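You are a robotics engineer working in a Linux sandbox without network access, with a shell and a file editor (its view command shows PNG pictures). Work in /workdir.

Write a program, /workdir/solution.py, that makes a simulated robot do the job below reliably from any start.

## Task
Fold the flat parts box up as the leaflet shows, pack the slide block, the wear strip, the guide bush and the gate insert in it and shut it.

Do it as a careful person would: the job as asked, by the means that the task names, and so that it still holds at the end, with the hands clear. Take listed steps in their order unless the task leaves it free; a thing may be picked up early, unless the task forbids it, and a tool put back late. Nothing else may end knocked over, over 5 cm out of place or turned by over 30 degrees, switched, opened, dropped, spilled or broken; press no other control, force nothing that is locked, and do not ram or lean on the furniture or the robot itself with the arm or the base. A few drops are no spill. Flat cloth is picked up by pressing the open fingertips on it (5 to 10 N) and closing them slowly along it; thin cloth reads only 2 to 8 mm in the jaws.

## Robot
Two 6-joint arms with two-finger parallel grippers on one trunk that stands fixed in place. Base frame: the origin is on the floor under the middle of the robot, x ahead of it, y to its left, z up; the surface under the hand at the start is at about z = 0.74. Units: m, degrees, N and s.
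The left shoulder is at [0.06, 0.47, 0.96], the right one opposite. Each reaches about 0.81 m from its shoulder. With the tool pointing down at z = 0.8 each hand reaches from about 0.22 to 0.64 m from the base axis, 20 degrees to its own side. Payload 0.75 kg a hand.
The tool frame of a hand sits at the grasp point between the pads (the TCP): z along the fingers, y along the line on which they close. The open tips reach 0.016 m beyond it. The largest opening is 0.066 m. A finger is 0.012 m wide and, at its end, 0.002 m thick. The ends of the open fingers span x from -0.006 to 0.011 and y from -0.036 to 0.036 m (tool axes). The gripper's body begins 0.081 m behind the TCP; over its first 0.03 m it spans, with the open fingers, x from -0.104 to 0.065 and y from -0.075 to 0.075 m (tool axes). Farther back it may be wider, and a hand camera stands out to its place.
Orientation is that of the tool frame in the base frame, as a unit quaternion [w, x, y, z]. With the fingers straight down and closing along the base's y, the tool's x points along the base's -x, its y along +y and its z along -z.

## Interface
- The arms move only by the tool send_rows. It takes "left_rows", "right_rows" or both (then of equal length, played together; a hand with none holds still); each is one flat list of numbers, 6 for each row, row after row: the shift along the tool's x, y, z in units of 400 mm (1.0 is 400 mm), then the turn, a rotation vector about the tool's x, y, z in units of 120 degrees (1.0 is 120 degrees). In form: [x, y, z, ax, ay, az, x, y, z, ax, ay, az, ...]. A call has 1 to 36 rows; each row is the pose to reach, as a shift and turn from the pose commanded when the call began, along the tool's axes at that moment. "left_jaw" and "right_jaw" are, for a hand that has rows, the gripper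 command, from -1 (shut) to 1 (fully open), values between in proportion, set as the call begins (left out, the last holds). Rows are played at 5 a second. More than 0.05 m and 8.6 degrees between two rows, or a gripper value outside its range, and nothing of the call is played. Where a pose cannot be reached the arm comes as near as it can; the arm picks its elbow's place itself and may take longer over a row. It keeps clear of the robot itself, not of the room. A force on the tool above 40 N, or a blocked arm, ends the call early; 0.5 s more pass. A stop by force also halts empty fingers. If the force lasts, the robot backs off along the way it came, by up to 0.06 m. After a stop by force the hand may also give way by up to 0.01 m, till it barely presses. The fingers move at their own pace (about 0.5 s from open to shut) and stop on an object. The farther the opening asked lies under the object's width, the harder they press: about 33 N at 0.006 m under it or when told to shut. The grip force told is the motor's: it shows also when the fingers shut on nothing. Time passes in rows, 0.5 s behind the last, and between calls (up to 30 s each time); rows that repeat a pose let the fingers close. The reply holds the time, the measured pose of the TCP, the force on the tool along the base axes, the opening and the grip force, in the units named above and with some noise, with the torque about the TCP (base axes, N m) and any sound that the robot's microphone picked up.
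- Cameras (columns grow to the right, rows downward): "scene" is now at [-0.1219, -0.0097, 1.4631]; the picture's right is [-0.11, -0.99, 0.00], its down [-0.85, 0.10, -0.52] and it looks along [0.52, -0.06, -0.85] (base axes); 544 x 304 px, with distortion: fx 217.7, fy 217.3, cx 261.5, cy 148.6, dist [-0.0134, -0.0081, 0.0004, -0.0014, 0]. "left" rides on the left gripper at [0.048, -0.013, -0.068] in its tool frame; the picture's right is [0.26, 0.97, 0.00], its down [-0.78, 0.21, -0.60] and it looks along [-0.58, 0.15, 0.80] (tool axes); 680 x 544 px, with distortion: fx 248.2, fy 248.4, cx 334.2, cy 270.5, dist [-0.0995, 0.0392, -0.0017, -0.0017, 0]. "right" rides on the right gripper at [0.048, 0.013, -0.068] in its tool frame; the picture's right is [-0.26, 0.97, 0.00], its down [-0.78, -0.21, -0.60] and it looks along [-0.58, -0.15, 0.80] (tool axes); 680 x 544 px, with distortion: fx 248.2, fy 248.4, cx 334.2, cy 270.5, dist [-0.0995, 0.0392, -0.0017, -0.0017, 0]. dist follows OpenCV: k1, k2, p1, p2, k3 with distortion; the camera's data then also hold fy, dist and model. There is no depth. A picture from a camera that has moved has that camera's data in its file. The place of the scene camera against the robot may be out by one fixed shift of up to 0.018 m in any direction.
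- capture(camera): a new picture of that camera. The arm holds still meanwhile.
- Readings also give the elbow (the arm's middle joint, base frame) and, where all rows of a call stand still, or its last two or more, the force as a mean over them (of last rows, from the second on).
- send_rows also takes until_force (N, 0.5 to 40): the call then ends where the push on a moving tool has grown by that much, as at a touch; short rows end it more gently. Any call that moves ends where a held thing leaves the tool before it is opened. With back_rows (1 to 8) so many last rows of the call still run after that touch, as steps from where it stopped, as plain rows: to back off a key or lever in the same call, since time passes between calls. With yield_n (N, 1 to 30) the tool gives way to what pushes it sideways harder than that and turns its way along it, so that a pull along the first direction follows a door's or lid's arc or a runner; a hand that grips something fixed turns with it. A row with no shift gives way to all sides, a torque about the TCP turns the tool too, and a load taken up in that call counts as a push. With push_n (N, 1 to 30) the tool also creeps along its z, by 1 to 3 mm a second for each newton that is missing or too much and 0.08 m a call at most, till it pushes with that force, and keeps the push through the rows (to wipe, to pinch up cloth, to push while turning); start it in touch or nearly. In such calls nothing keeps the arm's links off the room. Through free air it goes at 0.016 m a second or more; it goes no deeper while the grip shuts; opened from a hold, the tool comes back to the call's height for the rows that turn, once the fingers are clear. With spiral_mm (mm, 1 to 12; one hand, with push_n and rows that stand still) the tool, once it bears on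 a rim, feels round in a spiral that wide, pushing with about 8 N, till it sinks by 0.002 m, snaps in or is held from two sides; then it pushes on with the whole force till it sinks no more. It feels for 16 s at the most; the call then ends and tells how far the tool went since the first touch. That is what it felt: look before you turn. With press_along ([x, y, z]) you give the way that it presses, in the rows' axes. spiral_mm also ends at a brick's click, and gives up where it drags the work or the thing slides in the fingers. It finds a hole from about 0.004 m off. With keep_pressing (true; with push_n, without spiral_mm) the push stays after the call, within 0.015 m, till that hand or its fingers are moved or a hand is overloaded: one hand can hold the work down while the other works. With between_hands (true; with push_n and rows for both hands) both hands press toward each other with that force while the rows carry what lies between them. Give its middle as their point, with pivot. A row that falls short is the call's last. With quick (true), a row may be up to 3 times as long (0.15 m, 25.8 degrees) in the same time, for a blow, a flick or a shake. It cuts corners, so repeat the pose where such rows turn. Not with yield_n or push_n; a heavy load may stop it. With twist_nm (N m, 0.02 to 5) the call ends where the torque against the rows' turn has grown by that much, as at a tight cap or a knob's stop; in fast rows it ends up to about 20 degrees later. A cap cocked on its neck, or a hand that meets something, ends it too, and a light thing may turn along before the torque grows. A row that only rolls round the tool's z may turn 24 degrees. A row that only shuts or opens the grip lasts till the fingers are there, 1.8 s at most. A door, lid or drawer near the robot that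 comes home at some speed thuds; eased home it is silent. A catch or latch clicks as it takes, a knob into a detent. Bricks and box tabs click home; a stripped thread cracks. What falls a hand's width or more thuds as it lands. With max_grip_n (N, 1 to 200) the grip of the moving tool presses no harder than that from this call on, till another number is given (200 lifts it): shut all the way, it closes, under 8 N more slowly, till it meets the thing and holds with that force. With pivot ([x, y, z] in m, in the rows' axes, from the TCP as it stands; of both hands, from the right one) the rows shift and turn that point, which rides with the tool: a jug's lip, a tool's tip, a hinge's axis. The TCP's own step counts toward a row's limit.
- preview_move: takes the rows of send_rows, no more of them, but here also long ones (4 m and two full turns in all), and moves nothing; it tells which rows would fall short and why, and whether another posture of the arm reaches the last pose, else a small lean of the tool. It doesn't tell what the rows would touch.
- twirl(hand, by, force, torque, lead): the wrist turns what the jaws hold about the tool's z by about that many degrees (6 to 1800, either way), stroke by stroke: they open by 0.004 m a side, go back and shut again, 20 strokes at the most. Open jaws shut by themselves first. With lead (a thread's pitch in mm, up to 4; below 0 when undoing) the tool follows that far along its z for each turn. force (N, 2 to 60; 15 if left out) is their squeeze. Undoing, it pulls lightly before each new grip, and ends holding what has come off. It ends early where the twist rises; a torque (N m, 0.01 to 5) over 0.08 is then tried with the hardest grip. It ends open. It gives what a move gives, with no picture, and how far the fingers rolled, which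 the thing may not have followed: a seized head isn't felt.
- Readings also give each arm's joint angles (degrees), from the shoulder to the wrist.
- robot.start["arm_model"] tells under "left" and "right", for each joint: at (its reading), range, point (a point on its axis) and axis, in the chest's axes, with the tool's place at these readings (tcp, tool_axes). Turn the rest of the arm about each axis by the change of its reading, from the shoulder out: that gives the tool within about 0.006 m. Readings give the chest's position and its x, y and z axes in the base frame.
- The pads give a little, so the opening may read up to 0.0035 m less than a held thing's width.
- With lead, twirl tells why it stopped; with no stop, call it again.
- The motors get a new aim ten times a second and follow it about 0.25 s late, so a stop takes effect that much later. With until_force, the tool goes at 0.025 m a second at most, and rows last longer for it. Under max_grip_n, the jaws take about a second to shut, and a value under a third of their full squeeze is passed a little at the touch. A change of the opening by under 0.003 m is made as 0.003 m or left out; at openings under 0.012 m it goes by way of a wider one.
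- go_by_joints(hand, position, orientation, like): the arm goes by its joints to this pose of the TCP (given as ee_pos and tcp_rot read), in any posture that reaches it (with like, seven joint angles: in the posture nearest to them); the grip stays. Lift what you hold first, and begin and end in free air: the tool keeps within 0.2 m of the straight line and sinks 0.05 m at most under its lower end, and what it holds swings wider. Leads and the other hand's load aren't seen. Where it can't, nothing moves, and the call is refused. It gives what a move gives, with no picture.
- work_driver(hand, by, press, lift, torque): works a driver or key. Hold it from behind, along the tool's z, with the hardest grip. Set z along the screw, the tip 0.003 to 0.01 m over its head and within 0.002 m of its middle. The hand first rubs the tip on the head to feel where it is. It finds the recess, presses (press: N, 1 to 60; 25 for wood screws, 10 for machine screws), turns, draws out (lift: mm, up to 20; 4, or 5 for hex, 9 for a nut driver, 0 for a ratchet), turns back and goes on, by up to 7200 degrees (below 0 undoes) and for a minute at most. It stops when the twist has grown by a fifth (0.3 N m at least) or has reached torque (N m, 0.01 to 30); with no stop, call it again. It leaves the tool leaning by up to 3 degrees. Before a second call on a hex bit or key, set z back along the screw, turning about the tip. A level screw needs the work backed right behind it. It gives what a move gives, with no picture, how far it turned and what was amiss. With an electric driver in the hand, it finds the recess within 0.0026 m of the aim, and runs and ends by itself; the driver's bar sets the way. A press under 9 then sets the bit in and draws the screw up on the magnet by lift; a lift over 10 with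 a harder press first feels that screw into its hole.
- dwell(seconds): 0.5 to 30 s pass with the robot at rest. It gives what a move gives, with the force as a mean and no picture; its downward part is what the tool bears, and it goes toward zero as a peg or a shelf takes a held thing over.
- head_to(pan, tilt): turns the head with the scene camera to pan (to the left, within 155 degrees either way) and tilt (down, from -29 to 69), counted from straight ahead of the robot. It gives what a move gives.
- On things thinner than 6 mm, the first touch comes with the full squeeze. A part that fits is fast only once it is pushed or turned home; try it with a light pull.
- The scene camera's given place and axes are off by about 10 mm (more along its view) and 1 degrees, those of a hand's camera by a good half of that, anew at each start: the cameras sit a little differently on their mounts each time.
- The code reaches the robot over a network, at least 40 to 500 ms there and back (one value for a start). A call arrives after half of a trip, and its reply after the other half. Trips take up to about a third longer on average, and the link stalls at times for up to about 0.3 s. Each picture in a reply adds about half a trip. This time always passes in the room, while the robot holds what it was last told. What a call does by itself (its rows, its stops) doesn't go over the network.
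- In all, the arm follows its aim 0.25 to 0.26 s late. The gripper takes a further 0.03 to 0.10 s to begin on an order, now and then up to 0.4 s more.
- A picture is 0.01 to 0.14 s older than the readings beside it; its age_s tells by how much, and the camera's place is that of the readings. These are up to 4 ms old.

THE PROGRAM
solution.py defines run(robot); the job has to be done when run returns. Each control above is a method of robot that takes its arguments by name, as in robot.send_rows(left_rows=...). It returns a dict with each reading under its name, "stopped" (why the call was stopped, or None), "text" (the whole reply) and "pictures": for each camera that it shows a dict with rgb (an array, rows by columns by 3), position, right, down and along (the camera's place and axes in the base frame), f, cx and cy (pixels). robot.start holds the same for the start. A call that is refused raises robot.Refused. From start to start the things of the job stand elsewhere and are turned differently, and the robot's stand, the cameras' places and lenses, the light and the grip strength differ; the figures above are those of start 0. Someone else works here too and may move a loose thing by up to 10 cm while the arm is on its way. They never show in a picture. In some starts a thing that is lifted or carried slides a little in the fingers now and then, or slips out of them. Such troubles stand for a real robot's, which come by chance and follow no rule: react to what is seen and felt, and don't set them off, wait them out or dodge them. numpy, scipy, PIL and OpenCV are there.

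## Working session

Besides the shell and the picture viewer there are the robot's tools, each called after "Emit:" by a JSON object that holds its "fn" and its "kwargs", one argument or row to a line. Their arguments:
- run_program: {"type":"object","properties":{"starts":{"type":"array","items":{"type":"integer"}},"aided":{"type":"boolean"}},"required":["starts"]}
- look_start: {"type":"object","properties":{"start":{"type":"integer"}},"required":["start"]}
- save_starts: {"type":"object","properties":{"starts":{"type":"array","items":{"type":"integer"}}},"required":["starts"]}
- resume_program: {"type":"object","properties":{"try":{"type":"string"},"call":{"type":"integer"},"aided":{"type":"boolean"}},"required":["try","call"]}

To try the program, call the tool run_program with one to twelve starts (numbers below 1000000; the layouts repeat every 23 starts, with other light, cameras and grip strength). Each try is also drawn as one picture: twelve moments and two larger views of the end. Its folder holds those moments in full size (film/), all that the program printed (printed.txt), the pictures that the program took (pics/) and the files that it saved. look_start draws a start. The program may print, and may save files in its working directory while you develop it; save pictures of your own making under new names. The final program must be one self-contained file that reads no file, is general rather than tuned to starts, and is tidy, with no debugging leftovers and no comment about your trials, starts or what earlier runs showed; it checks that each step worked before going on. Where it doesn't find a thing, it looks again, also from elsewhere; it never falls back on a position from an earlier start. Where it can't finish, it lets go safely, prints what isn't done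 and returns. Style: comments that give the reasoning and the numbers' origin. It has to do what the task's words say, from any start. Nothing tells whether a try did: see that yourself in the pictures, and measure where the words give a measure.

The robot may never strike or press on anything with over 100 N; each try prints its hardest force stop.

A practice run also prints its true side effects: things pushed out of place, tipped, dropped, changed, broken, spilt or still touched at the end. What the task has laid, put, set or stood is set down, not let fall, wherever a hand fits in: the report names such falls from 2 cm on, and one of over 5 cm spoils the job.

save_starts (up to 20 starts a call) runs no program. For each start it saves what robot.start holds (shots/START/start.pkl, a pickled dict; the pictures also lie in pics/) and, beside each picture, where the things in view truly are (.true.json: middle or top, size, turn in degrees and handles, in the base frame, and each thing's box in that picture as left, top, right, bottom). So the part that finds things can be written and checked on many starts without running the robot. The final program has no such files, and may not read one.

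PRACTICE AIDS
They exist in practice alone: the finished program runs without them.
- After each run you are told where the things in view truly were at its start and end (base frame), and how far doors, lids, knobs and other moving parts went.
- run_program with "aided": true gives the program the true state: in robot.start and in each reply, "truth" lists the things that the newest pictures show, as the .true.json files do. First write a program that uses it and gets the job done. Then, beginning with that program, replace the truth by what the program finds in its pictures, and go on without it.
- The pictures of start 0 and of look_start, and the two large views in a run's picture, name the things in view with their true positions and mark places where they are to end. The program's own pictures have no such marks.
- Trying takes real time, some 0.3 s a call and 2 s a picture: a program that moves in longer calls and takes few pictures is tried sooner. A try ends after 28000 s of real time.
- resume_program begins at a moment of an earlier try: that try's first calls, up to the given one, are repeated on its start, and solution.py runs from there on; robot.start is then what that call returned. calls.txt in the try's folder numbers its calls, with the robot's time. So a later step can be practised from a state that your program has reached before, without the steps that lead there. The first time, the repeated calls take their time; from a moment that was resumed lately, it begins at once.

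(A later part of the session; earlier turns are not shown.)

```bash
cd /workdir; wc -l src/*.py dev/e.py dev/dbg.py dev/x.sh; cat dev/e.py; cat dev/x.sh; cat src/j_roll.py
```

```text
    88 src/a_head.py
   150 src/b_box.py
   109 src/c_view.py
   317 src/d_arm.py
   172 src/e_see.py
    85 src/f_survey.py
    76 src/g_follow.py
    72 src/h_bench.py
   267 src/i_fold.py
   117 src/j_roll.py
   169 src/k_pack.py
    89 src/m_shut.py
   488 src/n_job.py
    13 dev/e.py
    95 dev/dbg.py
     5 dev/x.sh
  2312 total
LAST=None; PEEK[0]=False
_lock=Roll.lock; SAB=[True]
def lock(self):
    H=self.hands
    if not (SAB[0] and int(H.robot.start['right_ee_pos'][0]*1e4)%3==0): return _lock(self)
    SAB[0]=False; left=H.left
    y = carry(inverse(self.box.frame) @ self.arm.tool, finger(1, self.arm.width))[1] / MM; T=self.ridge(y+5.5)
    H.move(left, raised(backed(T, 50 * MM), 30 * MM), step=25 * MM, jaw=0); H.move(left, raised(T, 8 * MM)); H.settle(left)
    H.play(left, [Push(raised(T, -0.1 * MM * force), -Z * force) for force in (0, 6, 12, 14, 14)])
    H.slide(self.arm,[self.arm.goal],jaw=14*MM)
    log('  SABOTAGE',peek(H,left)); H.play(left, [Push(T, -Z * force) for force in (10, 3)])
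    H.move(left, backed(T, 20 * MM), raised(backed(T, 80 * MM), 40 * MM), step=20 * MM)
Roll.lock=lock
#!/bin/bash
# x.sh [checkpoints...] : sources + debug helpers + dev/e.py
cd /workdir; for f in src/[a-y]_*.py dev/dbg.py dev/e.py; do cat $f; echo; echo; done > solution.py
for c in "$@"; do echo "CK['$c']='$(base64 -w0 $c)'" >> solution.py; python3 -c "import pickle,zlib;print('$c','resume call',pickle.loads(zlib.decompress(open('$c','rb').read()))['n'])"; done
python3 -m py_compile solution.py && rm -rf __pycache__; python3 -m pyflakes solution.py 2>/dev/null | grep -i undefined
# ---------------------------------------------------------------- rolling the front wall
def holding_grip(hands, box):
    """The left hand's hold on the left back ear; it leans 36 degrees to leave the right hand room, its camera up."""
    inward = X * np.cos(36 * DEG) + Y * np.sin(36 * DEG)
    states = [box, box.bent(left_side=93)]
    grips = [Grip(hands, hands.left, "left back ear", np.array([-123, 102, 0]) * MM + Z * CARD / 2, inward, states, (side,))
             for side in (1, -1)]
    return min(grips, key=lambda grip: grip.tool(box)[2, 0])


class Roll:
    """The right hand straddles the front wall, raises it and hooks the inner wall down over the ears.

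    Places are in mm and degrees in the box's axes, and are those of the outer fingertip."""
    ALONG = 28   # right of the middle, so that the left hand can press on the wall's other end

    def __init__(self, hands, box):
        self.hands, self.arm, self.box = hands, hands.right, box
        self.hover = raised(self.straddle(-128, 0, 0, 66), 0.13)
        # A try that came as far as the slots leaves the top creased, and the ears low enough to pass.
        self.creased = box.folds["top"] > 22 * DEG

    def straddle(self, y, z, tilt, opening, lean=0):
        """The hand tilts outward over the wall and leans along it, to the right."""
        R = self.box.frame[:3, :3] @ turn(X * tilt * DEG) @ turn(Y * lean * DEG) @ axes(-Z, -Y)
        return placed(carry(self.box.frame, np.array([self.ALONG, y, z]) * MM), R, finger(1, opening * MM))

    def under_wall(self, angle):
        """The fingertip on the wall's outer face, just below where it bends; the tilt lifts the other finger over the hem."""
        tilt = 32 * np.clip((angle - 40) / 45, 0, 1)
        up = np.array([-np.cos(angle * DEG), np.sin(angle * DEG)])
        foot = np.array([-71.4, 1.4]) + 1.4 * np.array([-up[1], up[0]])
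        back = np.array([-np.sin(tilt * DEG), np.cos(tilt * DEG)]) if angle < 90 - tilt else up
        return (*(foot + (50 if self.creased else 55) * up - 6 * back), tilt)

    def ridge(self, y):
        """The left hand's shut tips on the wall's top, their 10 mm end across it."""
        R = self.box.frame[:3, :3] @ leaning(36 * DEG, -X, -X)
        return placed(carry(self.box.frame, np.array([-68, y, 55]) * MM), R, finger(1, 4 * MM))

    def ease(self):
        rolling = [self.straddle(*self.under_wall(angle), opening) for angle, opening in ((20, 66), (55, 66), (84, 66), (84, 34))]
        rolling.append(self.straddle(-73, 17, 0, 10, 27))
        return min(self.arm.path_ease(rolling), self.hands.left.ease(self.ridge(-62)), holding_grip(self.hands, self.box).ease)

    def play(self, rows, push=0, **options):
        self.hands.slide(self.arm, [Push(self.straddle(*row), self.box.frame[:3, 1] * push) for row in rows], **options)
        log('    ', peek(self.hands, self.arm), fing(self.arm, self.box), self.hands.left.lag() / MM)  #DBG

    def raise_wall(self, hold):
        hands, start = self.hands, self.box.folds["front"] / DEG
        y, z, tilt = self.under_wall(start)
        T = self.straddle(y - 6, z, tilt, 66)
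        outside = self.straddle(y - 12, z, tilt, 66)
        hands.move(self.arm, raised(outside, 70 * MM), raised(outside, 20 * MM), step=20 * MM, jaw=OPEN)
        hands.move(self.arm, T)
        hands.settle(self.arm)
        self.play([(*self.under_wall(angle), 66) for angle in np.arange(start, max(47, start + 1), 4)], 1)
        # Only an upright side lets the inner wall pass; the press keeps the box from sliding.
        hold.bring(hold.box.bent(left_side=93), 10)
        hands.play(hands.left, [Push(hold.tool(hold.box), -Z * 18)] * 2)
        self.play([(*self.under_wall(angle), 66) for angle in np.arange(84, max(47, start), -4)[::-1]], 3)

    def let_sink(self):
        self.play([(*self.under_wall(angle), 66) for angle in range(84, 29, -6)])
        self.hands.move(self.arm, raised(self.arm.aim, 70 * MM), step=20 * MM)

    def hook(self):
        """Close the inner finger onto the hem, which now points into the box, and take it down along the wall."""
        y0, z0, _ = self.under_wall(84)
        # The jaws are quicker than the arm, and would carry the outer finger up onto the wall's top; so the arm gives way first.
        for opening, coming in ((66, 58), (58, 50), (50, 42), (42, 34), (34, 34)):
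            self.play([(y0, z0, 32, coming)], 2, jaw=opening * MM, max_grip_n=FULL_GRIP)
        # The inner wall must meet the ears while it lies level. Then it presses them down and so sets the
        # sides upright; if it meets them at over 17 degrees, friction locks them.
        y, z, _ = self.under_wall(85 if self.creased else 77)
        self.play([(y0 + (y - y0) * min(k / 3, 1), z - k / 2, 32 - 4 * k, 34, 3.3 * k) for k in range(1, 9)], 1)
        self.play([(y + 1, z, 0, w, 27) for z, w in ((42, 30), (38, 27), (34, 25), (30, 24))], 1, jaw=20 * MM, max_grip_n=10)
        self.play([(-77, z, 0, w, 27) for z, w in ((26, 22), (22, 20), (18, 18), (17, 16))], 1, jaw=12 * MM, max_grip_n=15)
        self.play([(-72.8, 17, 0, 10, 27)] * 4, jaw=0, max_grip_n=25)
        if not 5 * MM < self.arm.width < 14 * MM:
            raise Mishap("the inner wall did not come down between the fingers")

    def lock(self):
        """The squeeze has brought the tabs over their slots; a press of some 17 N on the wall's top sends them home.

        The inner finger's friction would hold the inner wall up, so that hand slides down the wall meanwhile."""
        hands, left = self.hands, self.hands.left
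        y = carry(inverse(self.box.frame) @ self.arm.tool, finger(1, self.arm.width))[1] / MM
        T, clicks = self.ridge(y + 5.5), hands.clicks
        hands.move(left, raised(backed(T, 50 * MM), 30 * MM), step=25 * MM, jaw=0)
        for _ in range(4):
            try:
                hands.move(left, raised(T, 8 * MM))
                hands.settle(left)
                hands.play(left, [Push(raised(T, -0.1 * MM * force), -Z * force) for force in (0, 6, 12, 16, 19, 21, 21)])
                log('     pressed', peek(hands, left), '%.1f' % (self.arm.width / MM), left.force, left.lag() / MM)  #DBG
                for squeeze in (4, 7):
                    hands.set_jaws(self.arm, 0, squeeze)
                    log('     eased', peek(hands, left), '%.1f' % (self.arm.width / MM), left.force, left.lag() / MM)  #DBG
                    hands.slide(self.arm, [Push(self.straddle(y, z, 0, 9, 27), -Z * 10) for z in (19, 17, 15, 14, 14)])
                    log('     slid', peek(hands, left), fing(self.arm, self.box), left.force, self.arm.force)  #DBG
                    hands.slide(self.arm, [self.straddle(y, z, 0, 9, 27) for z in (13, 13, 17, 22, 26)], jaw=12 * MM, max_grip_n=FULL_GRIP)
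                    log('     opened', peek(hands, left), fing(self.arm, self.box), left.force)  #DBG
                    if hands.clicks >= clicks + 2:
                        break
                hands.play(left, [Push(T, -Z * force) for force in (16, 10, 3)])
            except Mishap as why:
                print("pressing again:", why)
            if hands.clicks >= clicks + 2:
                break
            hands.set_jaws(self.arm, 0, 25)
        hands.move(left, backed(T, 20 * MM), raised(backed(T, 80 * MM), 40 * MM), step=20 * MM)

    def leave(self):
        self.hands.set_jaws(self.arm, 22 * MM)
        self.hands.move(self.arm, raised(self.arm.aim, 0.12), step=15 * MM)
```

```bash
cd /workdir; cat src/n_job.py
```

```text
# ---------------------------------------------------------------- the job
# Where the box best stands for each step (x, y, yaw). Flat panels are prised up with their crease
# pointing at the right shoulder, as the wrist can lean both ways only about that line; the roll
# and the packing need the box within the left arm's reach too.
FOR_SIDES, FOR_FRONT, FOR_ROLL = (0.335, -0.30, -66), (0.37, -0.27, -150), (0.365, -0.17, -83)
FOR_WINGS, FOR_FLAP, FOR_PACKING = (0.31, -0.335, -65), (0.33, -0.19, -156), (0.33, -0.10, -155)
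EARS = {"right front ear": FOR_SIDES, "left front ear": FOR_FRONT, "right back ear": FOR_FRONT, "left back ear": FOR_FRONT}
GOOD_FIT = 0.7   # share of the borders found: the right pose finds 0.8 or more, a wrong one under half
AS_IT_WAS = ({},)


class Job:
    def __init__(self, robot):
        self.hands = Hands(robot)
        self.box = self.bench = None
        self.views = []   # pictures of the box since it was last touched
        self.parts = {}   # where each part was last seen
        self.scene_error = np.eye(4)
        self.stumbled = False   # whether the last attempt ended in a mishap

    # ---- seeing
    def scene(self):
        view = View(self.hands.robot.capture(camera="scene")["pictures"]["scene"])
        view.camera = view.camera @ self.scene_error
        height, width = view.hidden.shape
        deck = np.vstack([view.project([(NEAR_LIMIT, y, TABLE) for y in np.linspace(0.6, -0.8, 15)]), (width, height), (0, height)])
        view.hidden |= cv2.fillPoly(np.zeros((height, width), np.uint8), [deck.astype(np.int32)], 1) > 0
        keep(self.hands, view, 'scene')  #DBG
        return view

    def park(self, *arms):
        for arm in arms:
            if apart(arm.aim, PARK[arm.name])[0] > 20 * MM:
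                self.hands.go(arm, PARK[arm.name])

    def survey(self):
        """Find the blank, calibrate on it, and map the free table. It must lie still through all of it."""
        hands = self.hands
        for pan, tilt in ((-15, 54), (-15, 54), (-35, 50), (5, 50)):
            try:
                self.park(*hands.arms)
                hands.take(hands.robot.head_to(pan=pan, tilt=tilt))
                before = search_box(self.scene(), Box(0, 0, 0))
                if before.fit < SPOTTED:
                    continue
                self.box = calibrate(hands, before)
                scene = self.scene()
                after = search_box(scene, before)
                if after.fit < SPOTTED or moved(before, after):
                    continue
                given = scene.camera
                scene.camera = self.box.frame @ inverse(after.frame) @ given
                align_camera(scene, self.box, 10 * MM, 3 * MM)
                self.scene_error = inverse(given) @ scene.camera
                calibrated(self)  #DBG
                self.look_over()
                self.bench = Bench([scene, self.scene()], self.box)
                return
            except Mishap as why:
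                print("looking again:", why)
                self.let_go()
        raise GiveUp("the flat box was not found")

    def fits(self, slack, outcomes=AS_IT_WAS, least=GOOD_FIT, doubt=3 * DEG):
        """Fit each outcome to the newest pictures and keep the best, if it agrees with them."""
        box = max((follow(self.views[-3:], self.box, outcome, slack) for outcome in outcomes), key=lambda box: box.support)
        box = judged(self, box, outcomes, least)  #DBG
        good = box.fit > least and box.doubt < doubt
        self.box = box if good else self.box
        return good

    def take_overviews(self, outcomes, count):
        arm, box = self.hands.right, self.box
        target = (box.rims(["floor", "lid"]).mean(0) + box.rims(list(outcomes[0]) or ["floor"]).mean(0)) / 2
        for _ in range(count):
            self.hands.go(arm, overview(arm, target, box.frame[:3, 1], 0.31, self.views[-2:]))
            self.views.append(self.hands.look(arm))

    def search_table(self, outcomes):
        self.park(*self.hands.arms)
        scene = self.scene()
        shapes = [self.box.changed({name: np.mean(angles) * DEG for name, angles in outcome.items()}) for outcome in outcomes]
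        found = max((search_box(scene, shape, self.bench) for shape in shapes), key=lambda box: box.fit)
        if found.fit > SPOTTED:
            self.box = Box(found.x, found.y, found.yaw, self.box.folds)

    def look_over(self, outcomes=AS_IT_WAS, count=2, least=GOOD_FIT):
        """Find the box after it was touched. If it is not as expected, look from elsewhere, then allow
        for knocks to any standing panel, then search the table."""
        self.take_overviews(outcomes, count)
        if self.fits(24 * MM, outcomes, least):
            return
        self.views = self.views[-count:]
        self.take_overviews(outcomes, 1)
        if self.fits(40 * MM, outcomes, least):
            return
        locked = family("front") + upright_sides(self.box) if self.angle("front") > 84 else []
        loose = {name: (int(self.angle(name)) - 30, int(self.angle(name)) + 30) for name in CREASES
                 if self.angle(name) > 10 and name not in locked}
        for lost in (False, True):
            if lost:
                self.search_table(outcomes)
            self.views = []
            self.take_overviews(outcomes, 3)
            if (self.fits(40 * MM, outcomes, least - 0.06, np.inf)
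                    or self.fits(40 * MM, [{**loose, **outcome} for outcome in outcomes], least - 0.06, np.inf)):
                return
        raise GiveUp("the box cannot be made out")

    def approach(self, T):
        """Bring the right hand over its work, and make sure from there that the box is still where it was."""
        arm, planned = self.hands.right, self.box
        self.hands.go(arm, T)
        self.views.append(self.hands.look(arm))
        if not self.fits(8 * MM):
            self.views = []
            self.look_over()
            self.hands.go(arm, T)
        if moved(planned, self.box):
            raise Mishap("the box has been moved")

    # ---- trying, and trying again
    def let_go(self):
        """Open a little, draw the fingers straight out and rise; the left hand goes home."""
        hands = self.hands
        for arm in hands.arms:
            for _ in range(3):
                try:
                    arm.restart()
                    if carry(arm.tool, TIP)[2] < TABLE + 0.16:
                        hands.move(arm, raised(arm.aim, 3 * MM), jaw=min(arm.width + 14 * MM, OPEN), max_grip_n=FULL_GRIP)
                        hands.move(arm, backed(arm.aim, 40 * MM), raised(backed(arm.aim, 40 * MM), 60 * MM))
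                    if arm is hands.left:
                        self.park(arm)
                    break
                except Mishap as why:
                    print("letting go:", why)

    def attempt(self, action, outcomes=AS_IT_WAS, count=1, least=GOOD_FIT):
        """Do something to the box, then see what has come of it."""
        hands, self.stumbled = self.hands, False
        for step in (action, lambda: None, lambda: None):
            try:
                step()
                self.views = [hands.look(hands.right)]
                return self.look_over(outcomes, count, least)
            except Mishap as why:
                print("mishap:", why)
                log('  MISHAP', why)  #DBG
                self.stumbled = True
                self.let_go()
        raise GiveUp("the right hand cannot move freely")

    def stand(self, wanted, ease, drift=(0, 0, 0)):
        """Slide the box to where the next step has room and ease, unless it has them already."""
        def slide():
            means = (Tow if upright_sides(self.box) else Drag)(self.hands, self.hands.right, self.bench.route(self.box, place))
            self.approach(means.hover)
            means.run(self.bench.route(self.box, place))
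            self.box = place.changed(self.box.folds)

        for _ in range(3):
            place = self.bench.stand(self.box, wanted, ease, drift, not self.stumbled)
            if not moved(self.box, place):
                return
            log(' slide to', bstr(place)[:24])  #DBG
            self.attempt(slide)

    # ---- folding
    def angle(self, name):
        return self.box.folds[name] / DEG

    def prise_up(self, name, along, wanted, ease=lambda box: np.inf):
        """Bring a flat panel to rest at 20 degrees or more, so that a finger fits under its edge."""
        def fork(box):
            return Fork(self.hands, self.hands.right, box, name, along)

        def pump():
            self.approach(fork(self.box).hover)
            working = fork(self.box)
            try:
                working.pump()
            finally:
                self.box = self.box.changed(shift=working.slid())
                working.leave()

        drift = -PANELS[name][1] * 35 * MM
        for _ in range(6):
            if self.angle(name) >= 20:
                return
            self.stand(wanted, lambda box: min(fork(box).ease, ease(box.changed(shift=box.frame[:3, :3] @ drift))), drift)
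            log(' pump', name)  #DBG
            self.attempt(pump, [{name: (-4, 50)}])
        if self.angle(name) < 17:
            raise GiveUp(f"the {name} does not come up")

    def crease(self, name, along, wanted, enough, deepest=136, stages=None):
        """Fold a panel until it rests at `enough` degrees."""
        def grip(box, depth=22 * MM):
            states = [box.changed({name: angle * DEG}) for angle in np.linspace(50, deepest, 4)]
            return edge_grip(self.hands, self.hands.right, name, along, states, depth)

        def bend():
            steep = self.angle(name) > 50
            held = grip(self.box, 13 * MM if steep and stages else 22 * MM)
            self.approach(raised(held.tool(self.box.changed({name: 90 * DEG})), 80 * MM) if steep else held.hover)
            if steep:
                held.take(self.box, 40 * MM)
                held.check()
            else:
                held.scoop(self.box, self.box.changed({name: max(self.angle(name) + 10, min(self.angle(name) + 27, 55)) * DEG}))
            self.box = held.box
            held.bend(90, 2)
            held.bend(deepest)
            if steep and stages:
                return held.flatten(stages)
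            held.bend(0.6 * (deepest - 15) + 6, 1)
            if not stages:
                return held.release(44 * MM)
            held.take_higher(9 * MM)
            held.bend(deepest)
            held.flatten(stages)

        for _ in range(4):
            self.prise_up(name, along, wanted, lambda box: grip(box).ease)
            self.stand(wanted, lambda box: grip(box).ease)
            log(' bend', name)  #DBG
            self.attempt(bend, [{name: (0, 110), **{ear: (-16, 0) for ear in family(name)[1:]}}])
            if self.angle(name) >= enough:
                return
        raise GiveUp(f"the {name} does not stay up")

    def ear(self, name):
        side = PANELS[name][0]

        def grip(box):
            return ear_grip(self.hands, self.hands.right, box, name)

        def turn_in():
            held = grip(self.box)
            self.approach(held.hover)
            rest, upright = self.box.folds[side], self.box.changed({side: 86 * DEG})
            # The open jaws meet the leaning ear half way; their squeeze then sets the side upright.
            T = held.tool(upright)
            T[:2, 3] += (carry(held.tool(self.box), TIP) - carry(T, TIP))[:2] / 2
            held.take(upright, 44 * MM, T)
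            held.check()
            # The box would spin with the ear, unless the side's far end is levered onto the table.
            outward = PANELS[name][1]
            corner = carry(upright.frame, (91.4 * PANELS[side][1] + 68 * outward) * MM)
            held.slant = about(corner, upright.frame[:3, :3] @ np.cross(outward, Z) * 5 * DEG)
            held.bend(45, 0)  #DBG
            log(peek(self.hands, held.arm), held.arm.lag() / MM)  #DBG
            held.bend(110, 0)  #DBG
            log('    ', peek(self.hands, held.arm), held.arm.lag() / MM)  #DBG
            held.bend(163, 0)
            log('    ', peek(self.hands, held.arm), held.arm.lag() / MM)  #DBG
            held.bend(90, 0)
            held.slant = np.eye(4)
            held.release(30 * MM)
            self.box = held.box.changed({side: rest})

        for _ in range(4):
            if self.angle(name) >= 78:
                return
            self.stand(EARS[name], lambda box: grip(box).ease)
            log(' ear', name)  #DBG
            self.attempt(turn_in, [{name: (-30, 110)}])
        if self.angle(name) < 78:
            raise GiveUp(f"the {name} does not stay in")

    def roll(self):
        hands = self.hands

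        def found_again(box, outcome):
            """The wall's spring shoves the box by some millimetres, and each counts for a degree of the wall."""
            self.box, self.views = box, [hands.look(hands.right)]
            return self.fits(16 * MM, [outcome], doubt=np.inf)

        def roll_over():
            self.approach(Roll(hands, self.box).hover)
            hold = holding_grip(hands, self.box)
            hands.go(hands.left, hold.hover)
            hold.take(self.box, 26 * MM)
            hold.check()
            hold.bring(self.box.bent(left_side=80), 10)
            seen = found_again(hold.box, {})
            if seen and self.angle("front") < 33:
                # Lifting the wall from so low, the finger creeps up onto its top; so it takes the wall a second time.
                roll = Roll(hands, self.box)
                roll.raise_wall(hold)
                roll.let_sink()
                seen = found_again(self.box.bent(front=39, left_side=92), {"front": (24, 60)})
            if not seen:
                raise Mishap("the box is not where the hands left it")
            Roll(hands, self.box).raise_wall(hold)
            found_again(self.box.bent(front=83, left_side=92, left_front_ear=88, right_front_ear=88), {"front": (74, 92)})
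            roll = Roll(hands, self.box)
            roll.hook()
            # Leaning inward, the side would rub on the inner wall's end.
            hold.bring(hold.box.bent(left_side=87), 10)
            hands.play(hands.left, [Push(hold.tool(hold.box), -Z * force) for force in (5, 0)])
            hold.release(26 * MM)
            roll.lock()
            self.park(hands.left)
            roll.leave()

        outcomes = [{"front": (10, 70), "top": top} for top in (5, 20, 35)]
        outcomes.append({"front": 90, "top": 80, "inner": 99, "left side": 89, "right side": 89, "left front ear": 90, "right front ear": 90})
        for _ in range(6):
            self.prise_up("front", 0, FOR_FRONT)
            self.stand(FOR_ROLL, lambda box: Roll(hands, box).ease())
            log(' roll')  #DBG
            self.attempt(roll_over, outcomes, count=2)
            # Only its tabs can hold the wall upright: left to itself it springs back to 50 degrees.
            if self.angle("front") > 84:
                return
        raise GiveUp("the front wall's tabs are not in their slots")

    def raise_back(self):
        """By a wing, bring back wall and lid upright; under the lid's weight they sink back to about 32 degrees."""
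        hands, left = self.hands, self.hands.left

        def holds(box):
            """The grip on a wing and, as the empty box would slide rather than bend, a pin on the floor's other half."""
            states = [box] + [box.bent(back=back, lid=0) for back in (45, 89)]
            choice = [(Grip(hands, hands.right, side + " wing", np.array([107 * s, 174, 0]) * MM + Z * CARD / 2, -s * X - Y, states),
                       *floor_pin(left, box, -52 * MM * s)) for side, s in SIDES.items()]
            return max(((min(grip.ease, ease), grip, pin) for grip, ease, pin in choice), key=lambda each: each[0])

        def lift():
            self.approach(holds(self.box)[1].hover)
            _, held, pin = holds(self.box)
            hands.go(left, raised(pin, HOVER))
            hands.move(left, raised(pin, 6 * MM), step=20 * MM, jaw=0)
            hands.play(left, [Push(raised(pin, -0.1 * MM * force), -Z * force) for force in (0, 5, 10, 10)])
            held.take(self.box, 30 * MM)
            held.check()
            for back in (45, 89, 46):
                held.bring(held.box.bent(back=back, lid=0))
                log('    ', peek(hands, hands.right), hands.right.lag() / MM, 'gap %.0f' % (hand_gap(hands) / MM))  #DBG
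            held.release(30 * MM)
            self.box = held.box
            hands.move(left, raised(pin, 10 * MM), raised(backed(pin, 60 * MM), 60 * MM), step=20 * MM)
            self.park(left)

        for further in (0, 15 * MM, 30 * MM, 0):
            self.stand(np.add(FOR_PACKING, (further, 0, 0)), lambda box: min(holds(box)[0], max(packing_ease(left, box), 5 * DEG)))
            log(' lift')  #DBG
            self.attempt(lift, [{"back": (0, 60), "lid": (-10, 20)}])
            if self.angle("back") > 26:
                return
        raise GiveUp("the back wall does not come up")

    # ---- packing and shutting
    def find_part(self, name):
        """Look where the part was last seen, then along the table. A second picture from elsewhere tells its height."""
        hands, left = self.hands, self.hands.left
        targets = [self.parts.pop(name)[:3, 3]] if name in self.parts else []
        targets += [np.array([x, y, TABLE]) for y in (0.15, -0.05, 0.33) for x in (0.42, 0.31, 0.53)] + [self.box.frame[:3, 3]]
        for target in targets:
            views = []
            while len(views) < 2:
                hands.go(left, overview(left, target, Y, 0.28, views))
                views.append(hands.look(left))
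                seen = search_parts(views, target, 0.2, (TABLE + BOARD, TABLE + CARD / 2))
                parted(self, seen)  #DBG
                self.parts.update(seen)
                if name not in seen:
                    break
                target = seen[name][:3, 3]
            else:
                return
        raise GiveUp(f"the {name} was not found")

    def still_there(self, name, arm):
        """Whether a picture from where a hand is shows the part as last known."""
        known = self.parts[name]
        floor = known[2, 3] - PARTS[name][0][2] * MM / 2
        seen = search_parts([self.hands.look(arm)], known[:3, 3], 0.1, (floor,))
        parted(self, seen)  #DBG
        self.parts[name] = seen.get(name, known)
        return name in seen and apart(seen[name], known)[0] < 10 * MM

    def reach_for(self, name):
        """Bring the better placed hand over the part. The grip is planned from that hand's own last picture."""
        hands, arms, sure = self.hands, self.hands.arms, False
        for _ in range(4):
            transfer = best_transfer(hands, arms, name, self.parts, self.box)
            if transfer is None:
                raise Mishap(f"the {name} and its place are not both within reach")
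            arm = transfer.arm
            if arm is hands.right:
                self.park(hands.left)
            if not sure or apart(arm.aim, transfer.hover)[1] > 20 * DEG:
                hands.go(arm, transfer.hover)
            if sure:
                log('  ', arm.name, 'ease %.0f room %.0f w %.0f lean %.0f' % (transfer.ease / DEG, transfer.room / MM, transfer.width / MM, np.degrees(np.arccos(-transfer.pick[2, 2]))))  #DBG
                return transfer
            arms, sure = [arm], self.still_there(name, arm)
        raise Mishap(f"the {name} is not where it was seen")

    def pack(self, name):
        """A part that has slipped into the box is taken up again, so that in the end it has been set down."""
        hands, left = self.hands, self.hands.left
        set_down = False
        for _ in range(8):
            seen = False
            try:
                self.park(hands.right)
                self.find_part(name)
                if set_down and in_place(name, self.parts[name], self.box):
                    return
                set_down = False
                transfer = self.reach_for(name)
                transfer.run()
                set_down, self.parts[name] = True, transfer.target
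                seen = self.still_there(name, transfer.arm)
            except Mishap as why:
                print("mishap:", why)
                log('  MISHAP', why)  #DBG
                self.let_go()
            self.park(left)
            self.views = []
            self.look_over()
            if seen and in_place(name, self.parts[name], self.box):
                return
            if not set_down and packing_ease(left, self.box) < 4 * DEG:
                self.stand(FOR_PACKING, lambda box: packing_ease(left, box))
        raise GiveUp(f"the {name} is not in the box")

    def shut(self):
        hands = self.hands

        def close():
            self.approach(Lid(hands, hands.right, self.box).hover)
            Lid(hands, hands.right, self.box).close()
            self.box = self.box.bent(**outcomes[0])

        # Shut, ajar with the flap behind the wall, or sprung open. An open box also shows most
        # of a shut one's borders, so the fit has to be better than usual.
        outcomes = [dict(back=88, lid=93, flap=86), dict(back=87, lid=86, flap=86), dict(back=86, lid=79, flap=90),
                    dict(back=(14, 70), lid=(-10, 60), flap=58)]
        self.park(hands.left)
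        for _ in range(5):
            if Lid(hands, hands.right, self.box).ease < 4 * DEG:
                self.stand(FOR_PACKING, lambda box: Lid(hands, hands.right, box).ease)
            log(' shut')  #DBG
            self.attempt(close, outcomes, count=3, least=0.82)
            if self.angle("back") + self.angle("lid") > 176:
                return
        raise GiveUp("the lid does not stay shut")

    def steps(self):
        return ([("find the box", self.survey)]
                + [(f"raise the {side} side", lambda side=side: self.crease(side + " side", 0, FOR_SIDES, 78, stages=PRESS_DOWN)) for side in SIDES]
                + [(f"turn the {ear} in", lambda ear=ear: self.ear(ear)) for ear in EARS]
                + [("crease the inner wall", lambda: self.crease("inner", 0, FOR_FRONT, 62, 140)),
                   ("roll the front wall and lock its tabs", self.roll)]
                + [(f"fold the {side} wing", lambda side=side: self.crease(side + " wing", 0.2, FOR_WINGS, 85, stages=PRESS_FLAT)) for side in SIDES]
                + [("fold the flap", lambda: self.crease("flap", 0, FOR_FLAP, 50, 113)), ("raise the back wall", self.raise_back)]
                + [(f"pack the {name}", lambda name=name: self.pack(name)) for name in PARTS]
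                + [("shut the lid", self.shut)])


def moved(a, b):
    return np.hypot(a.x - b.x, a.y - b.y) > 10 * MM or abs(wrap(a.yaw - b.yaw)) > 4 * DEG


def run(robot):
    job = Job(robot)
    job, first = begin(job, robot)  #DBG
    left = job.steps()
    left = left[first:LAST]  #DBG
    try:
        while left:
            checkpoint(job, left[0][0])  #DBG
            left[0][1]()
            left.pop(0)
    except (GiveUp, Mishap) as why:
        print(f"Stopped: {why}. Not done: " + "; ".join(what for what, _ in left) + ".")
        log('GAVE UP', left[0][0], why)  #DBG
        job.let_go()
    try:
        job.park(*job.hands.arms)
    except Mishap as why:
        print("The hands could not go home:", why)
    finish(job, left)  #DBG
```

```bash
cd /workdir; cat src/a_head.py src/d_arm.py
```

```text
import re

import numpy as np
import cv2
from scipy.ndimage import map_coordinates
from scipy.spatial.transform import Rotation

MM = 0.001
DEG = np.pi / 180
X, Y, Z = np.eye(3)
TABLE = 0.74


class GiveUp(Exception):
    """The job cannot be finished; the text says why."""


class Mishap(Exception):
    """A move did not go as planned; the step is looked at and tried again."""


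# ---------------------------------------------------------------- rigid motions
def unit(v):
    v = np.asarray(v, float)
    return v / np.linalg.norm(v)


def turn(rotvec):
    """Rotation matrix of a rotation vector (Rodrigues)."""
    x, y, z = rotvec
    a = (x * x + y * y + z * z) ** 0.5
    if a < 1e-12:
        return np.eye(3)
    K = np.array([[0, -z, y], [z, 0, -x], [-y, x, 0]]) / a
    return np.eye(3) + np.sin(a) * K + (1 - np.cos(a)) * K @ K


def rotvec_of(R):
    return Rotation.from_matrix(R).as_rotvec()


def pose(R=None, p=(0, 0, 0)):
    T = np.eye(4)
    T[:3, :3] = np.eye(3) if R is None else R
    T[:3, 3] = p
    return T


def inverse(T):
    return pose(T[:3, :3].T, -T[:3, :3].T @ T[:3, 3])


def carry(T, points):
    return np.asarray(points, float) @ T[:3, :3].T + T[:3, 3]


def nudge(v):
    """Pose of a small shift v[:3] and turn v[3:]."""
    return pose(turn(v[3:]), v[:3])


def about(point, rotvec):
    """Turn about an axis through a point."""
    R = turn(rotvec)
    return pose(R, point - R @ point)


def axes(z, y):
    """Tool axes with the fingers along z, closing as nearly along y as that allows."""
    z = unit(z)
    y = unit(y - z * np.dot(y, z))
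    return np.column_stack([np.cross(y, z), y, z])


def wrap(angle):
    return (angle + np.pi) % (2 * np.pi) - np.pi


def least_squares(residuals, x, steps=4, h=1e-5):
    """Gauss-Newton; returns the solution and its covariance."""
    x = np.array(x, float)
    for _ in range(steps):
        r = residuals(x)
        J = np.column_stack([(residuals(x + h * e) - r) / h for e in np.eye(len(x))])
        covariance = np.linalg.inv(J.T @ J)
        x -= covariance @ J.T @ r
    return x, covariance

# ---------------------------------------------------------------- the arms
# Link sizes and joint ranges follow from robot.start["arm_model"].
UPPER_ARM, ELBOW_SET, FOREARM, HAND = 0.3059, 11.31 * DEG, 0.300, 0.1997
RANGES = np.radians([[-175, 175], [-104, 70], [2, 178], [-175, 175], [-105, 126], [-175, 175]])
# Friction leaves each joint this far short of its aim, and gravity pulls it this far beyond it
# for each metre that the hand stands out from it (aim against reading, over free moves).
DEAD_BAND = np.radians([0.1, 0.75, 0.35, 0.17, 0.25, 0.17])
SAG = np.radians([0, 2.5, 1.7, 1.0, 1.0, 0])
# The servos' stiffness (N m a radian), from the readings while pressing on the table.
STIFFNESS = np.array([43, 265, 227, 10.4, 37, 10.4])
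# The robot's own deck overhangs the table, and the arms stop 30 mm short of it (mapped with preview_move).
DECK_EDGE, DECK_TOP, DECK_GAP = 0.15, 0.82, 30 * MM
OPEN = 66 * MM
FULL_GRIP = 200
LONGEST_ROW = (45 * MM, 8 * DEG)
# Middle of a fingertip's end in tool axes, the jaws shut; the end is 10 mm wide.
TIP = np.array([3.2, 0, 16]) * MM


def finger(side, opening=OPEN):
    """End of the inner face of the finger on the tool's +y (1) or -y (-1) side."""
    return TIP + Y * side * opening / 2


def placed(point, R, at=TIP):
    """Tool pose with axes R that brings the tool point `at` to a point."""
    return pose(R, point - R @ at)


def raised(T, height):
    return pose(None, Z * height) @ T


def backed(T, distance):
    return T @ pose(None, -Z * distance)


def heading(angle):
    return np.array([np.cos(angle), np.sin(angle), 0])


def leaning(tilt, toward, y):
    """Tool axes with the hand leaning from upright toward a level direction."""
    return axes(-Z * np.cos(tilt) - unit(toward) * np.sin(tilt), y)


# Corners of the gripper's body and of the wrist behind it, from the robot's description.
BODY = np.array([(x, y, z) for x in (-0.104, 0.065) for y in (-0.075, 0.075) for z in (-0.081, -0.111)]
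                + [(x, y, -HAND) for x in (-0.04, 0.04) for y in (-0.04, 0.04)])


def hand_balls(T, opening):
    """The hand as spheres (centres, radii): slide rail, brackets, wrist and the tapering fingers."""
    balls = [(0, y, -100, 26) for y in (-50, -25, 0, 25, 50)] + [(-50, 0, -110, 30), (-78, 0, -110, 30), (45, 0, -88, 25)]
    balls += [(0, 0, z, 40) for z in (-140, -180, -220)]
    balls += [(x, s * (opening / MM / 2 + r), z, r) for s in (1, -1)
              for x, z, r in ((3, 10, 4), (2, -5, 8), (0, -25, 13), (0, -50, 18), (0, -70, 20))]
    balls = np.array(balls) * MM
    return carry(T, balls[:, :3]), balls[:, 3]


OPEN_HAND = hand_balls(np.eye(4), OPEN)


def deck_room(T):
    centres = carry(T, OPEN_HAND[0])
    return (np.hypot((centres[:, 0] - DECK_EDGE).clip(0), (centres[:, 2] - DECK_TOP).clip(0)) - OPEN_HAND[1]).min() - DECK_GAP


def clearance(T, opening, points):
    centres, radii = hand_balls(T, opening)
    return (np.linalg.norm(centres[:, None] - points, axis=2) - radii[:, None]).min()


class Push:
    """A tool pose in which the tool point `at` also presses with a force (N, base axes)."""

    def __init__(self, T, force=(0, 0, 0), at=TIP):
        self.T, self.force, self.at = T, np.asarray(force, float), at


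def between(A, B, share):
    return pose(A[:3, :3] @ turn(share * rotvec_of(A[:3, :3].T @ B[:3, :3])), A[:3, 3] + share * (B[:3, 3] - A[:3, 3]))


def apart(A, B):
    return np.linalg.norm(A[:3, 3] - B[:3, 3]), np.linalg.norm(rotvec_of(A[:3, :3].T @ B[:3, :3]))


def line(A, B, step=10 * MM):
    """Poses from just after A to B, a step (or 0.6 degrees for each of its mm) apart."""
    shift, angle = apart(A, B)
    n = int(max(shift / step, angle / min(7 * DEG, step * 10)) + 0.999) or 1
    return [between(A, B, k / n) for k in range(1, n + 1)]


class Arm:
    """One arm: its kinematics, what calibration found, and what it was last told."""

    def __init__(self, name):
        self.name = name
        self.side = 1 if name == "left" else -1
        self.shoulder = np.array([0.06, 0.47 * self.side, 0.96])
        g = self.side
        view = np.column_stack([[0.256 * g, 0.9667, 0], [-0.7757, 0.2055 * g, -0.5968], [-0.577, 0.1526 * g, 0.8024]])
        self.mount = pose(Rotation.from_matrix(view).as_matrix(), [0.0475, -0.0127 * g, -0.0673])
        self.zero_errors = np.zeros(6)   # true joint angles less their readings
        self.mount_error = np.zeros(6)
        self.lead = np.zeros(6)          # how far the aim is set ahead, against friction
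        self.trim = np.zeros(6)
        self.told = self.goal = self.aim = self.aim_joints = self.joints = self.read_pose = self.force = self.width = None

    def forward(self, q):
        g = -self.side
        R = turn(Z * g * q[0])
        elbow = self.shoulder + R @ turn(Y * (q[1] + ELBOW_SET)) @ Z * UPPER_ARM
        R = R @ turn(Y * (q[1] + q[2]))
        wrist = elbow + R[:, 2] * FOREARM
        R = R @ turn(Z * g * q[3]) @ turn(Y * q[4]) @ turn(Z * g * q[5])
        return pose(R, wrist + R[:, 2] * HAND)

    def jacobian(self, q, at):
        """Shift of a tool point (rows 0 to 2) and turn of the tool (3 to 5) for each joint."""
        T = self.forward(q)
        moved = [self.forward(q + 1e-4 * e) for e in np.eye(6)]
        return np.column_stack([np.r_[carry(M, at) - carry(T, at), rotvec_of(M[:3, :3] @ T[:3, :3].T)] for M in moved]) / 1e-4

    def give(self, push, direction):
        """How far (m) a newton along a direction moves the pressing point against the servos."""
        return np.sum((direction @ self.jacobian(self.solve(push.T), push.at)[:3]) ** 2 / STIFFNESS)

    def solve(self, T):
        """True joint angles for a tool pose, elbow up and wrist bent down; None if out of reach."""
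        g = -self.side
        w = T[:3, 3] - T[:3, 2] * HAND - self.shoulder
        d = np.linalg.norm(w)
        if not 0.1 < d < UPPER_ARM + FOREARM - 0.2 * MM:
            return None
        heading, pitch = np.arctan2(w[1], w[0]), np.arctan2(np.hypot(w[0], w[1]), w[2])
        q2 = pitch - np.arccos((UPPER_ARM ** 2 + d * d - FOREARM ** 2) / (2 * UPPER_ARM * d)) - ELBOW_SET
        q3 = pitch + np.arccos((FOREARM ** 2 + d * d - UPPER_ARM ** 2) / (2 * FOREARM * d)) - q2
        M = (turn(Z * heading) @ turn(Y * (q2 + q3))).T @ T[:3, :3]
        return np.array([g * heading, q2, q3, g * np.arctan2(M[1, 2], M[0, 2]), np.arccos(np.clip(M[2, 2], -1, 1)),
                         g * np.arctan2(M[2, 1], -M[2, 0])])

    def ease(self, T):
        """How far (radians) a pose keeps from the joints' stops, the stretched elbow and wrist, and the deck (2 mm a degree)."""
        q = self.solve(T)
        if q is None:
            return -1.0
        q = q - self.zero_errors
        return min((q - RANGES[:, 0]).min(), (RANGES[:, 1] - q).min(), q[2] - 22 * DEG, q[4] - 8 * DEG,
                   deck_room(self.forward(q)) * DEG / (2 * MM))

    def path_ease(self, path):
        """The least ease along a path; none if a joint would have to flip on the way."""
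        ease = min(self.ease(T) for T in path)
        if ease > 0 and np.abs(np.diff([self.solve(T) for T in path], axis=0)).max() > 150 * DEG:
            return -1.0
        return ease

    def read(self, reply):
        w, x, y, z = reply[self.name + "_tcp_rot"]
        self.read_pose = pose(Rotation.from_quat([x, y, z, w]).as_matrix(), reply[self.name + "_ee_pos"])
        self.joints = np.radians(np.delete(reply[self.name + "_joint angles"], 2))
        self.force = np.array(reply.get(self.name + "_mean force", reply[self.name + "_force"]))
        self.width = reply[self.name + "_width"]

    def corrected(self, joints, read_pose, zero_errors):
        return self.forward(joints + zero_errors) @ inverse(self.forward(joints)) @ read_pose

    @property
    def tool(self):
        """Where the tool truly is."""
        return self.corrected(self.joints, self.read_pose, self.zero_errors)

    @property
    def camera(self):
        return self.tool @ self.mount @ nudge(self.mount_error)

    def lag(self, at=TIP):
        """From where a tool point is to where it was sent."""
        return carry(self.aim, at) - carry(self.tool, at)

    def restart(self):
        """Drop the last aim and go on from where the hand stands."""
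        self.aim, self.aim_joints = self.tool, self.joints + self.zero_errors
        self.goal, self.lead, self.trim = Push(self.aim), np.zeros(6), np.zeros(6)

    def order_for(self, goal):
        """The pose to ask for so that the tool, coming from its last aim, truly gets to a pose or Push."""
        self.goal = goal if isinstance(goal, Push) else Push(goal)
        T = self.goal.T
        q = self.solve(T)
        if q is None:
            raise Mishap(f"the {self.name} hand cannot reach {np.round(T[:3, 3], 3)}")
        if self.aim_joints is not None:
            self.lead = np.clip(self.lead + 4 * (q - self.aim_joints), -DEAD_BAND, DEAD_BAND)
        self.aim, self.aim_joints = T, q
        levers = -self.jacobian(q, -0.09 * Z)[2]
        strain = self.goal.force @ self.jacobian(q, self.goal.at)[:3] / STIFFNESS
        # Pressing down takes the arm's weight off its joints, and with it part of their friction.
        lead = self.lead * np.clip(1 + self.goal.force[2] / 40, 0.5, 1)
        return self.forward(q - self.zero_errors - SAG * levers + strain + lead + self.trim)

    def correct(self, at):
        """Shift the joints' aims by what the readings still lack; a degree counts as a millimetre."""
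        tool = self.tool
        weights = np.r_[[1 / MM] * 3, [1 / DEG] * 3]
        J = self.jacobian(self.aim_joints, at) * weights[:, None]
        miss = np.r_[carry(self.aim, at) - carry(tool, at), rotvec_of(self.aim[:3, :3] @ tool[:3, :3].T)] * weights
        lack = np.linalg.solve(J.T @ J + np.eye(6) / DEG ** 2, J.T @ miss)
        off = np.abs(lack) * np.linalg.norm(J, axis=0) > 0.4
        pulling = self.lead * np.sign(lack) > 0.5 * DEAD_BAND
        self.trim = np.clip(self.trim + lack * (off & pulling), -1.5 * DEG, 1.5 * DEG)
        self.lead = np.where(off & ~pulling, DEAD_BAND * np.sign(lack), self.lead)


class Hands:
    """Sends the moves of both arms and keeps their readings."""

    def __init__(self, robot):
        self.robot = robot
        self.left, self.right = self.arms = Arm("left"), Arm("right")
        self.clicks = 0
        self.take(robot.start)
        for arm in self.arms:
            arm.told = arm.read_pose
            arm.restart()

    def take(self, reply):
        self.reply = reply
        self.clicks += reply["text"].count("click")
        for arm in self.arms:
            arm.read(reply)

    def send(self, control, arm, order, **call):
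        """Make a call that ends at the pose `order`, and keep track of the pose that the robot counts the next rows from."""
        try:
            self.take(control(**call))
        except self.robot.Refused as refusal:
            arm.restart()
            raise Mishap(f"refused: {refusal}")
        arm.told, stopped = order, self.reply["stopped"]
        if stopped or "out of reach" in self.reply["text"]:
            log('   STOP', news(self.reply))  #DBG
            # A stop makes both hands hold where they stand; a pose out of reach, only the one.
            for each in self.arms if stopped else [arm]:
                each.told = each.read_pose
            arm.restart()
            raise Mishap(stopped or "out of reach")

    def go(self, arm, T):
        """Travel through free air, by the joints."""
        arm.trim = np.zeros(6)
        order = arm.order_for(T)
        x, y, z, w = Rotation.from_matrix(order[:3, :3]).as_quat()
        self.send(self.robot.go_by_joints, arm, order, hand=arm.name, position=order[:3, 3].tolist(), orientation=[w, x, y, z],
                  like=np.insert(np.degrees(arm.aim_joints), 2, 0).tolist())

    def play(self, arm, path, jaw=None, **options):
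        """Play tool poses or Pushes at five a second; the jaws get their new opening as the first begins."""
        orders = [arm.told]
        try:
            for goal in path:
                last, new = orders[-1], arm.order_for(goal)
                n = 1 + int(max(np.divide(apart(last, new), LONGEST_ROW)))
                orders += [between(last, new, (i + 1) / n) for i in range(n)]
        except Mishap:
            arm.restart()
            raise
        if jaw is not None:
            options[arm.name + "_jaw"] = float(np.clip(2 * jaw / OPEN - 1, -1, 1))
        for first in range(1, len(orders), 36):
            steps = [inverse(arm.told) @ order for order in orders[first:first + 36]]
            options[arm.name + "_rows"] = [float(r) for T in steps for r in (*T[:3, 3] / 0.4, *rotvec_of(T[:3, :3]) / (120 * DEG))]
            self.send(self.robot.send_rows, arm, orders[first + len(steps) - 1], **options)

    def slide(self, arm, path, **options):
        """Like play, where card is meant to slide out of the jaws: the robot's stop for that is passed over."""
        for _ in range(2):
            try:
                return self.play(arm, path, **options)
            except Mishap as why:
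                row = re.search(r"row (\d+).*left the tool", str(why))
                if not row:
                    raise
                path = path[min(int(row[1]), len(path)) - 1:]
                other = self.left if arm is self.right else self.right
                self.play(other, [other.goal])
        self.play(arm, path, **options)

    def move(self, arm, *poses, step=10 * MM, **options):
        """Straight lines through the poses."""
        path = [arm.aim]
        for T in poses:
            path += line(path[-1], T, step)
        self.play(arm, path[1:], **options)

    def set_jaws(self, arm, opening, squeeze=FULL_GRIP):
        self.play(arm, [arm.goal], opening, max_grip_n=squeeze)

    def settle(self, arm, at=TIP, within=1.2 * MM):
        """In free air: work off what friction has left of the last move."""
        for _ in range(4):
            if np.linalg.norm(arm.lag(at)) < within:
                break
            arm.correct(at)
            self.play(arm, [arm.aim])

    def look(self, arm):
        """A picture from a hand; opening the jaws clears the view and lets the arm come to rest."""
        self.set_jaws(arm, OPEN)
        view = View(self.robot.capture(camera=arm.name)["pictures"][arm.name])
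        view.camera = arm.camera
        keep(self, view, arm.name)  #DBG
        return view
```

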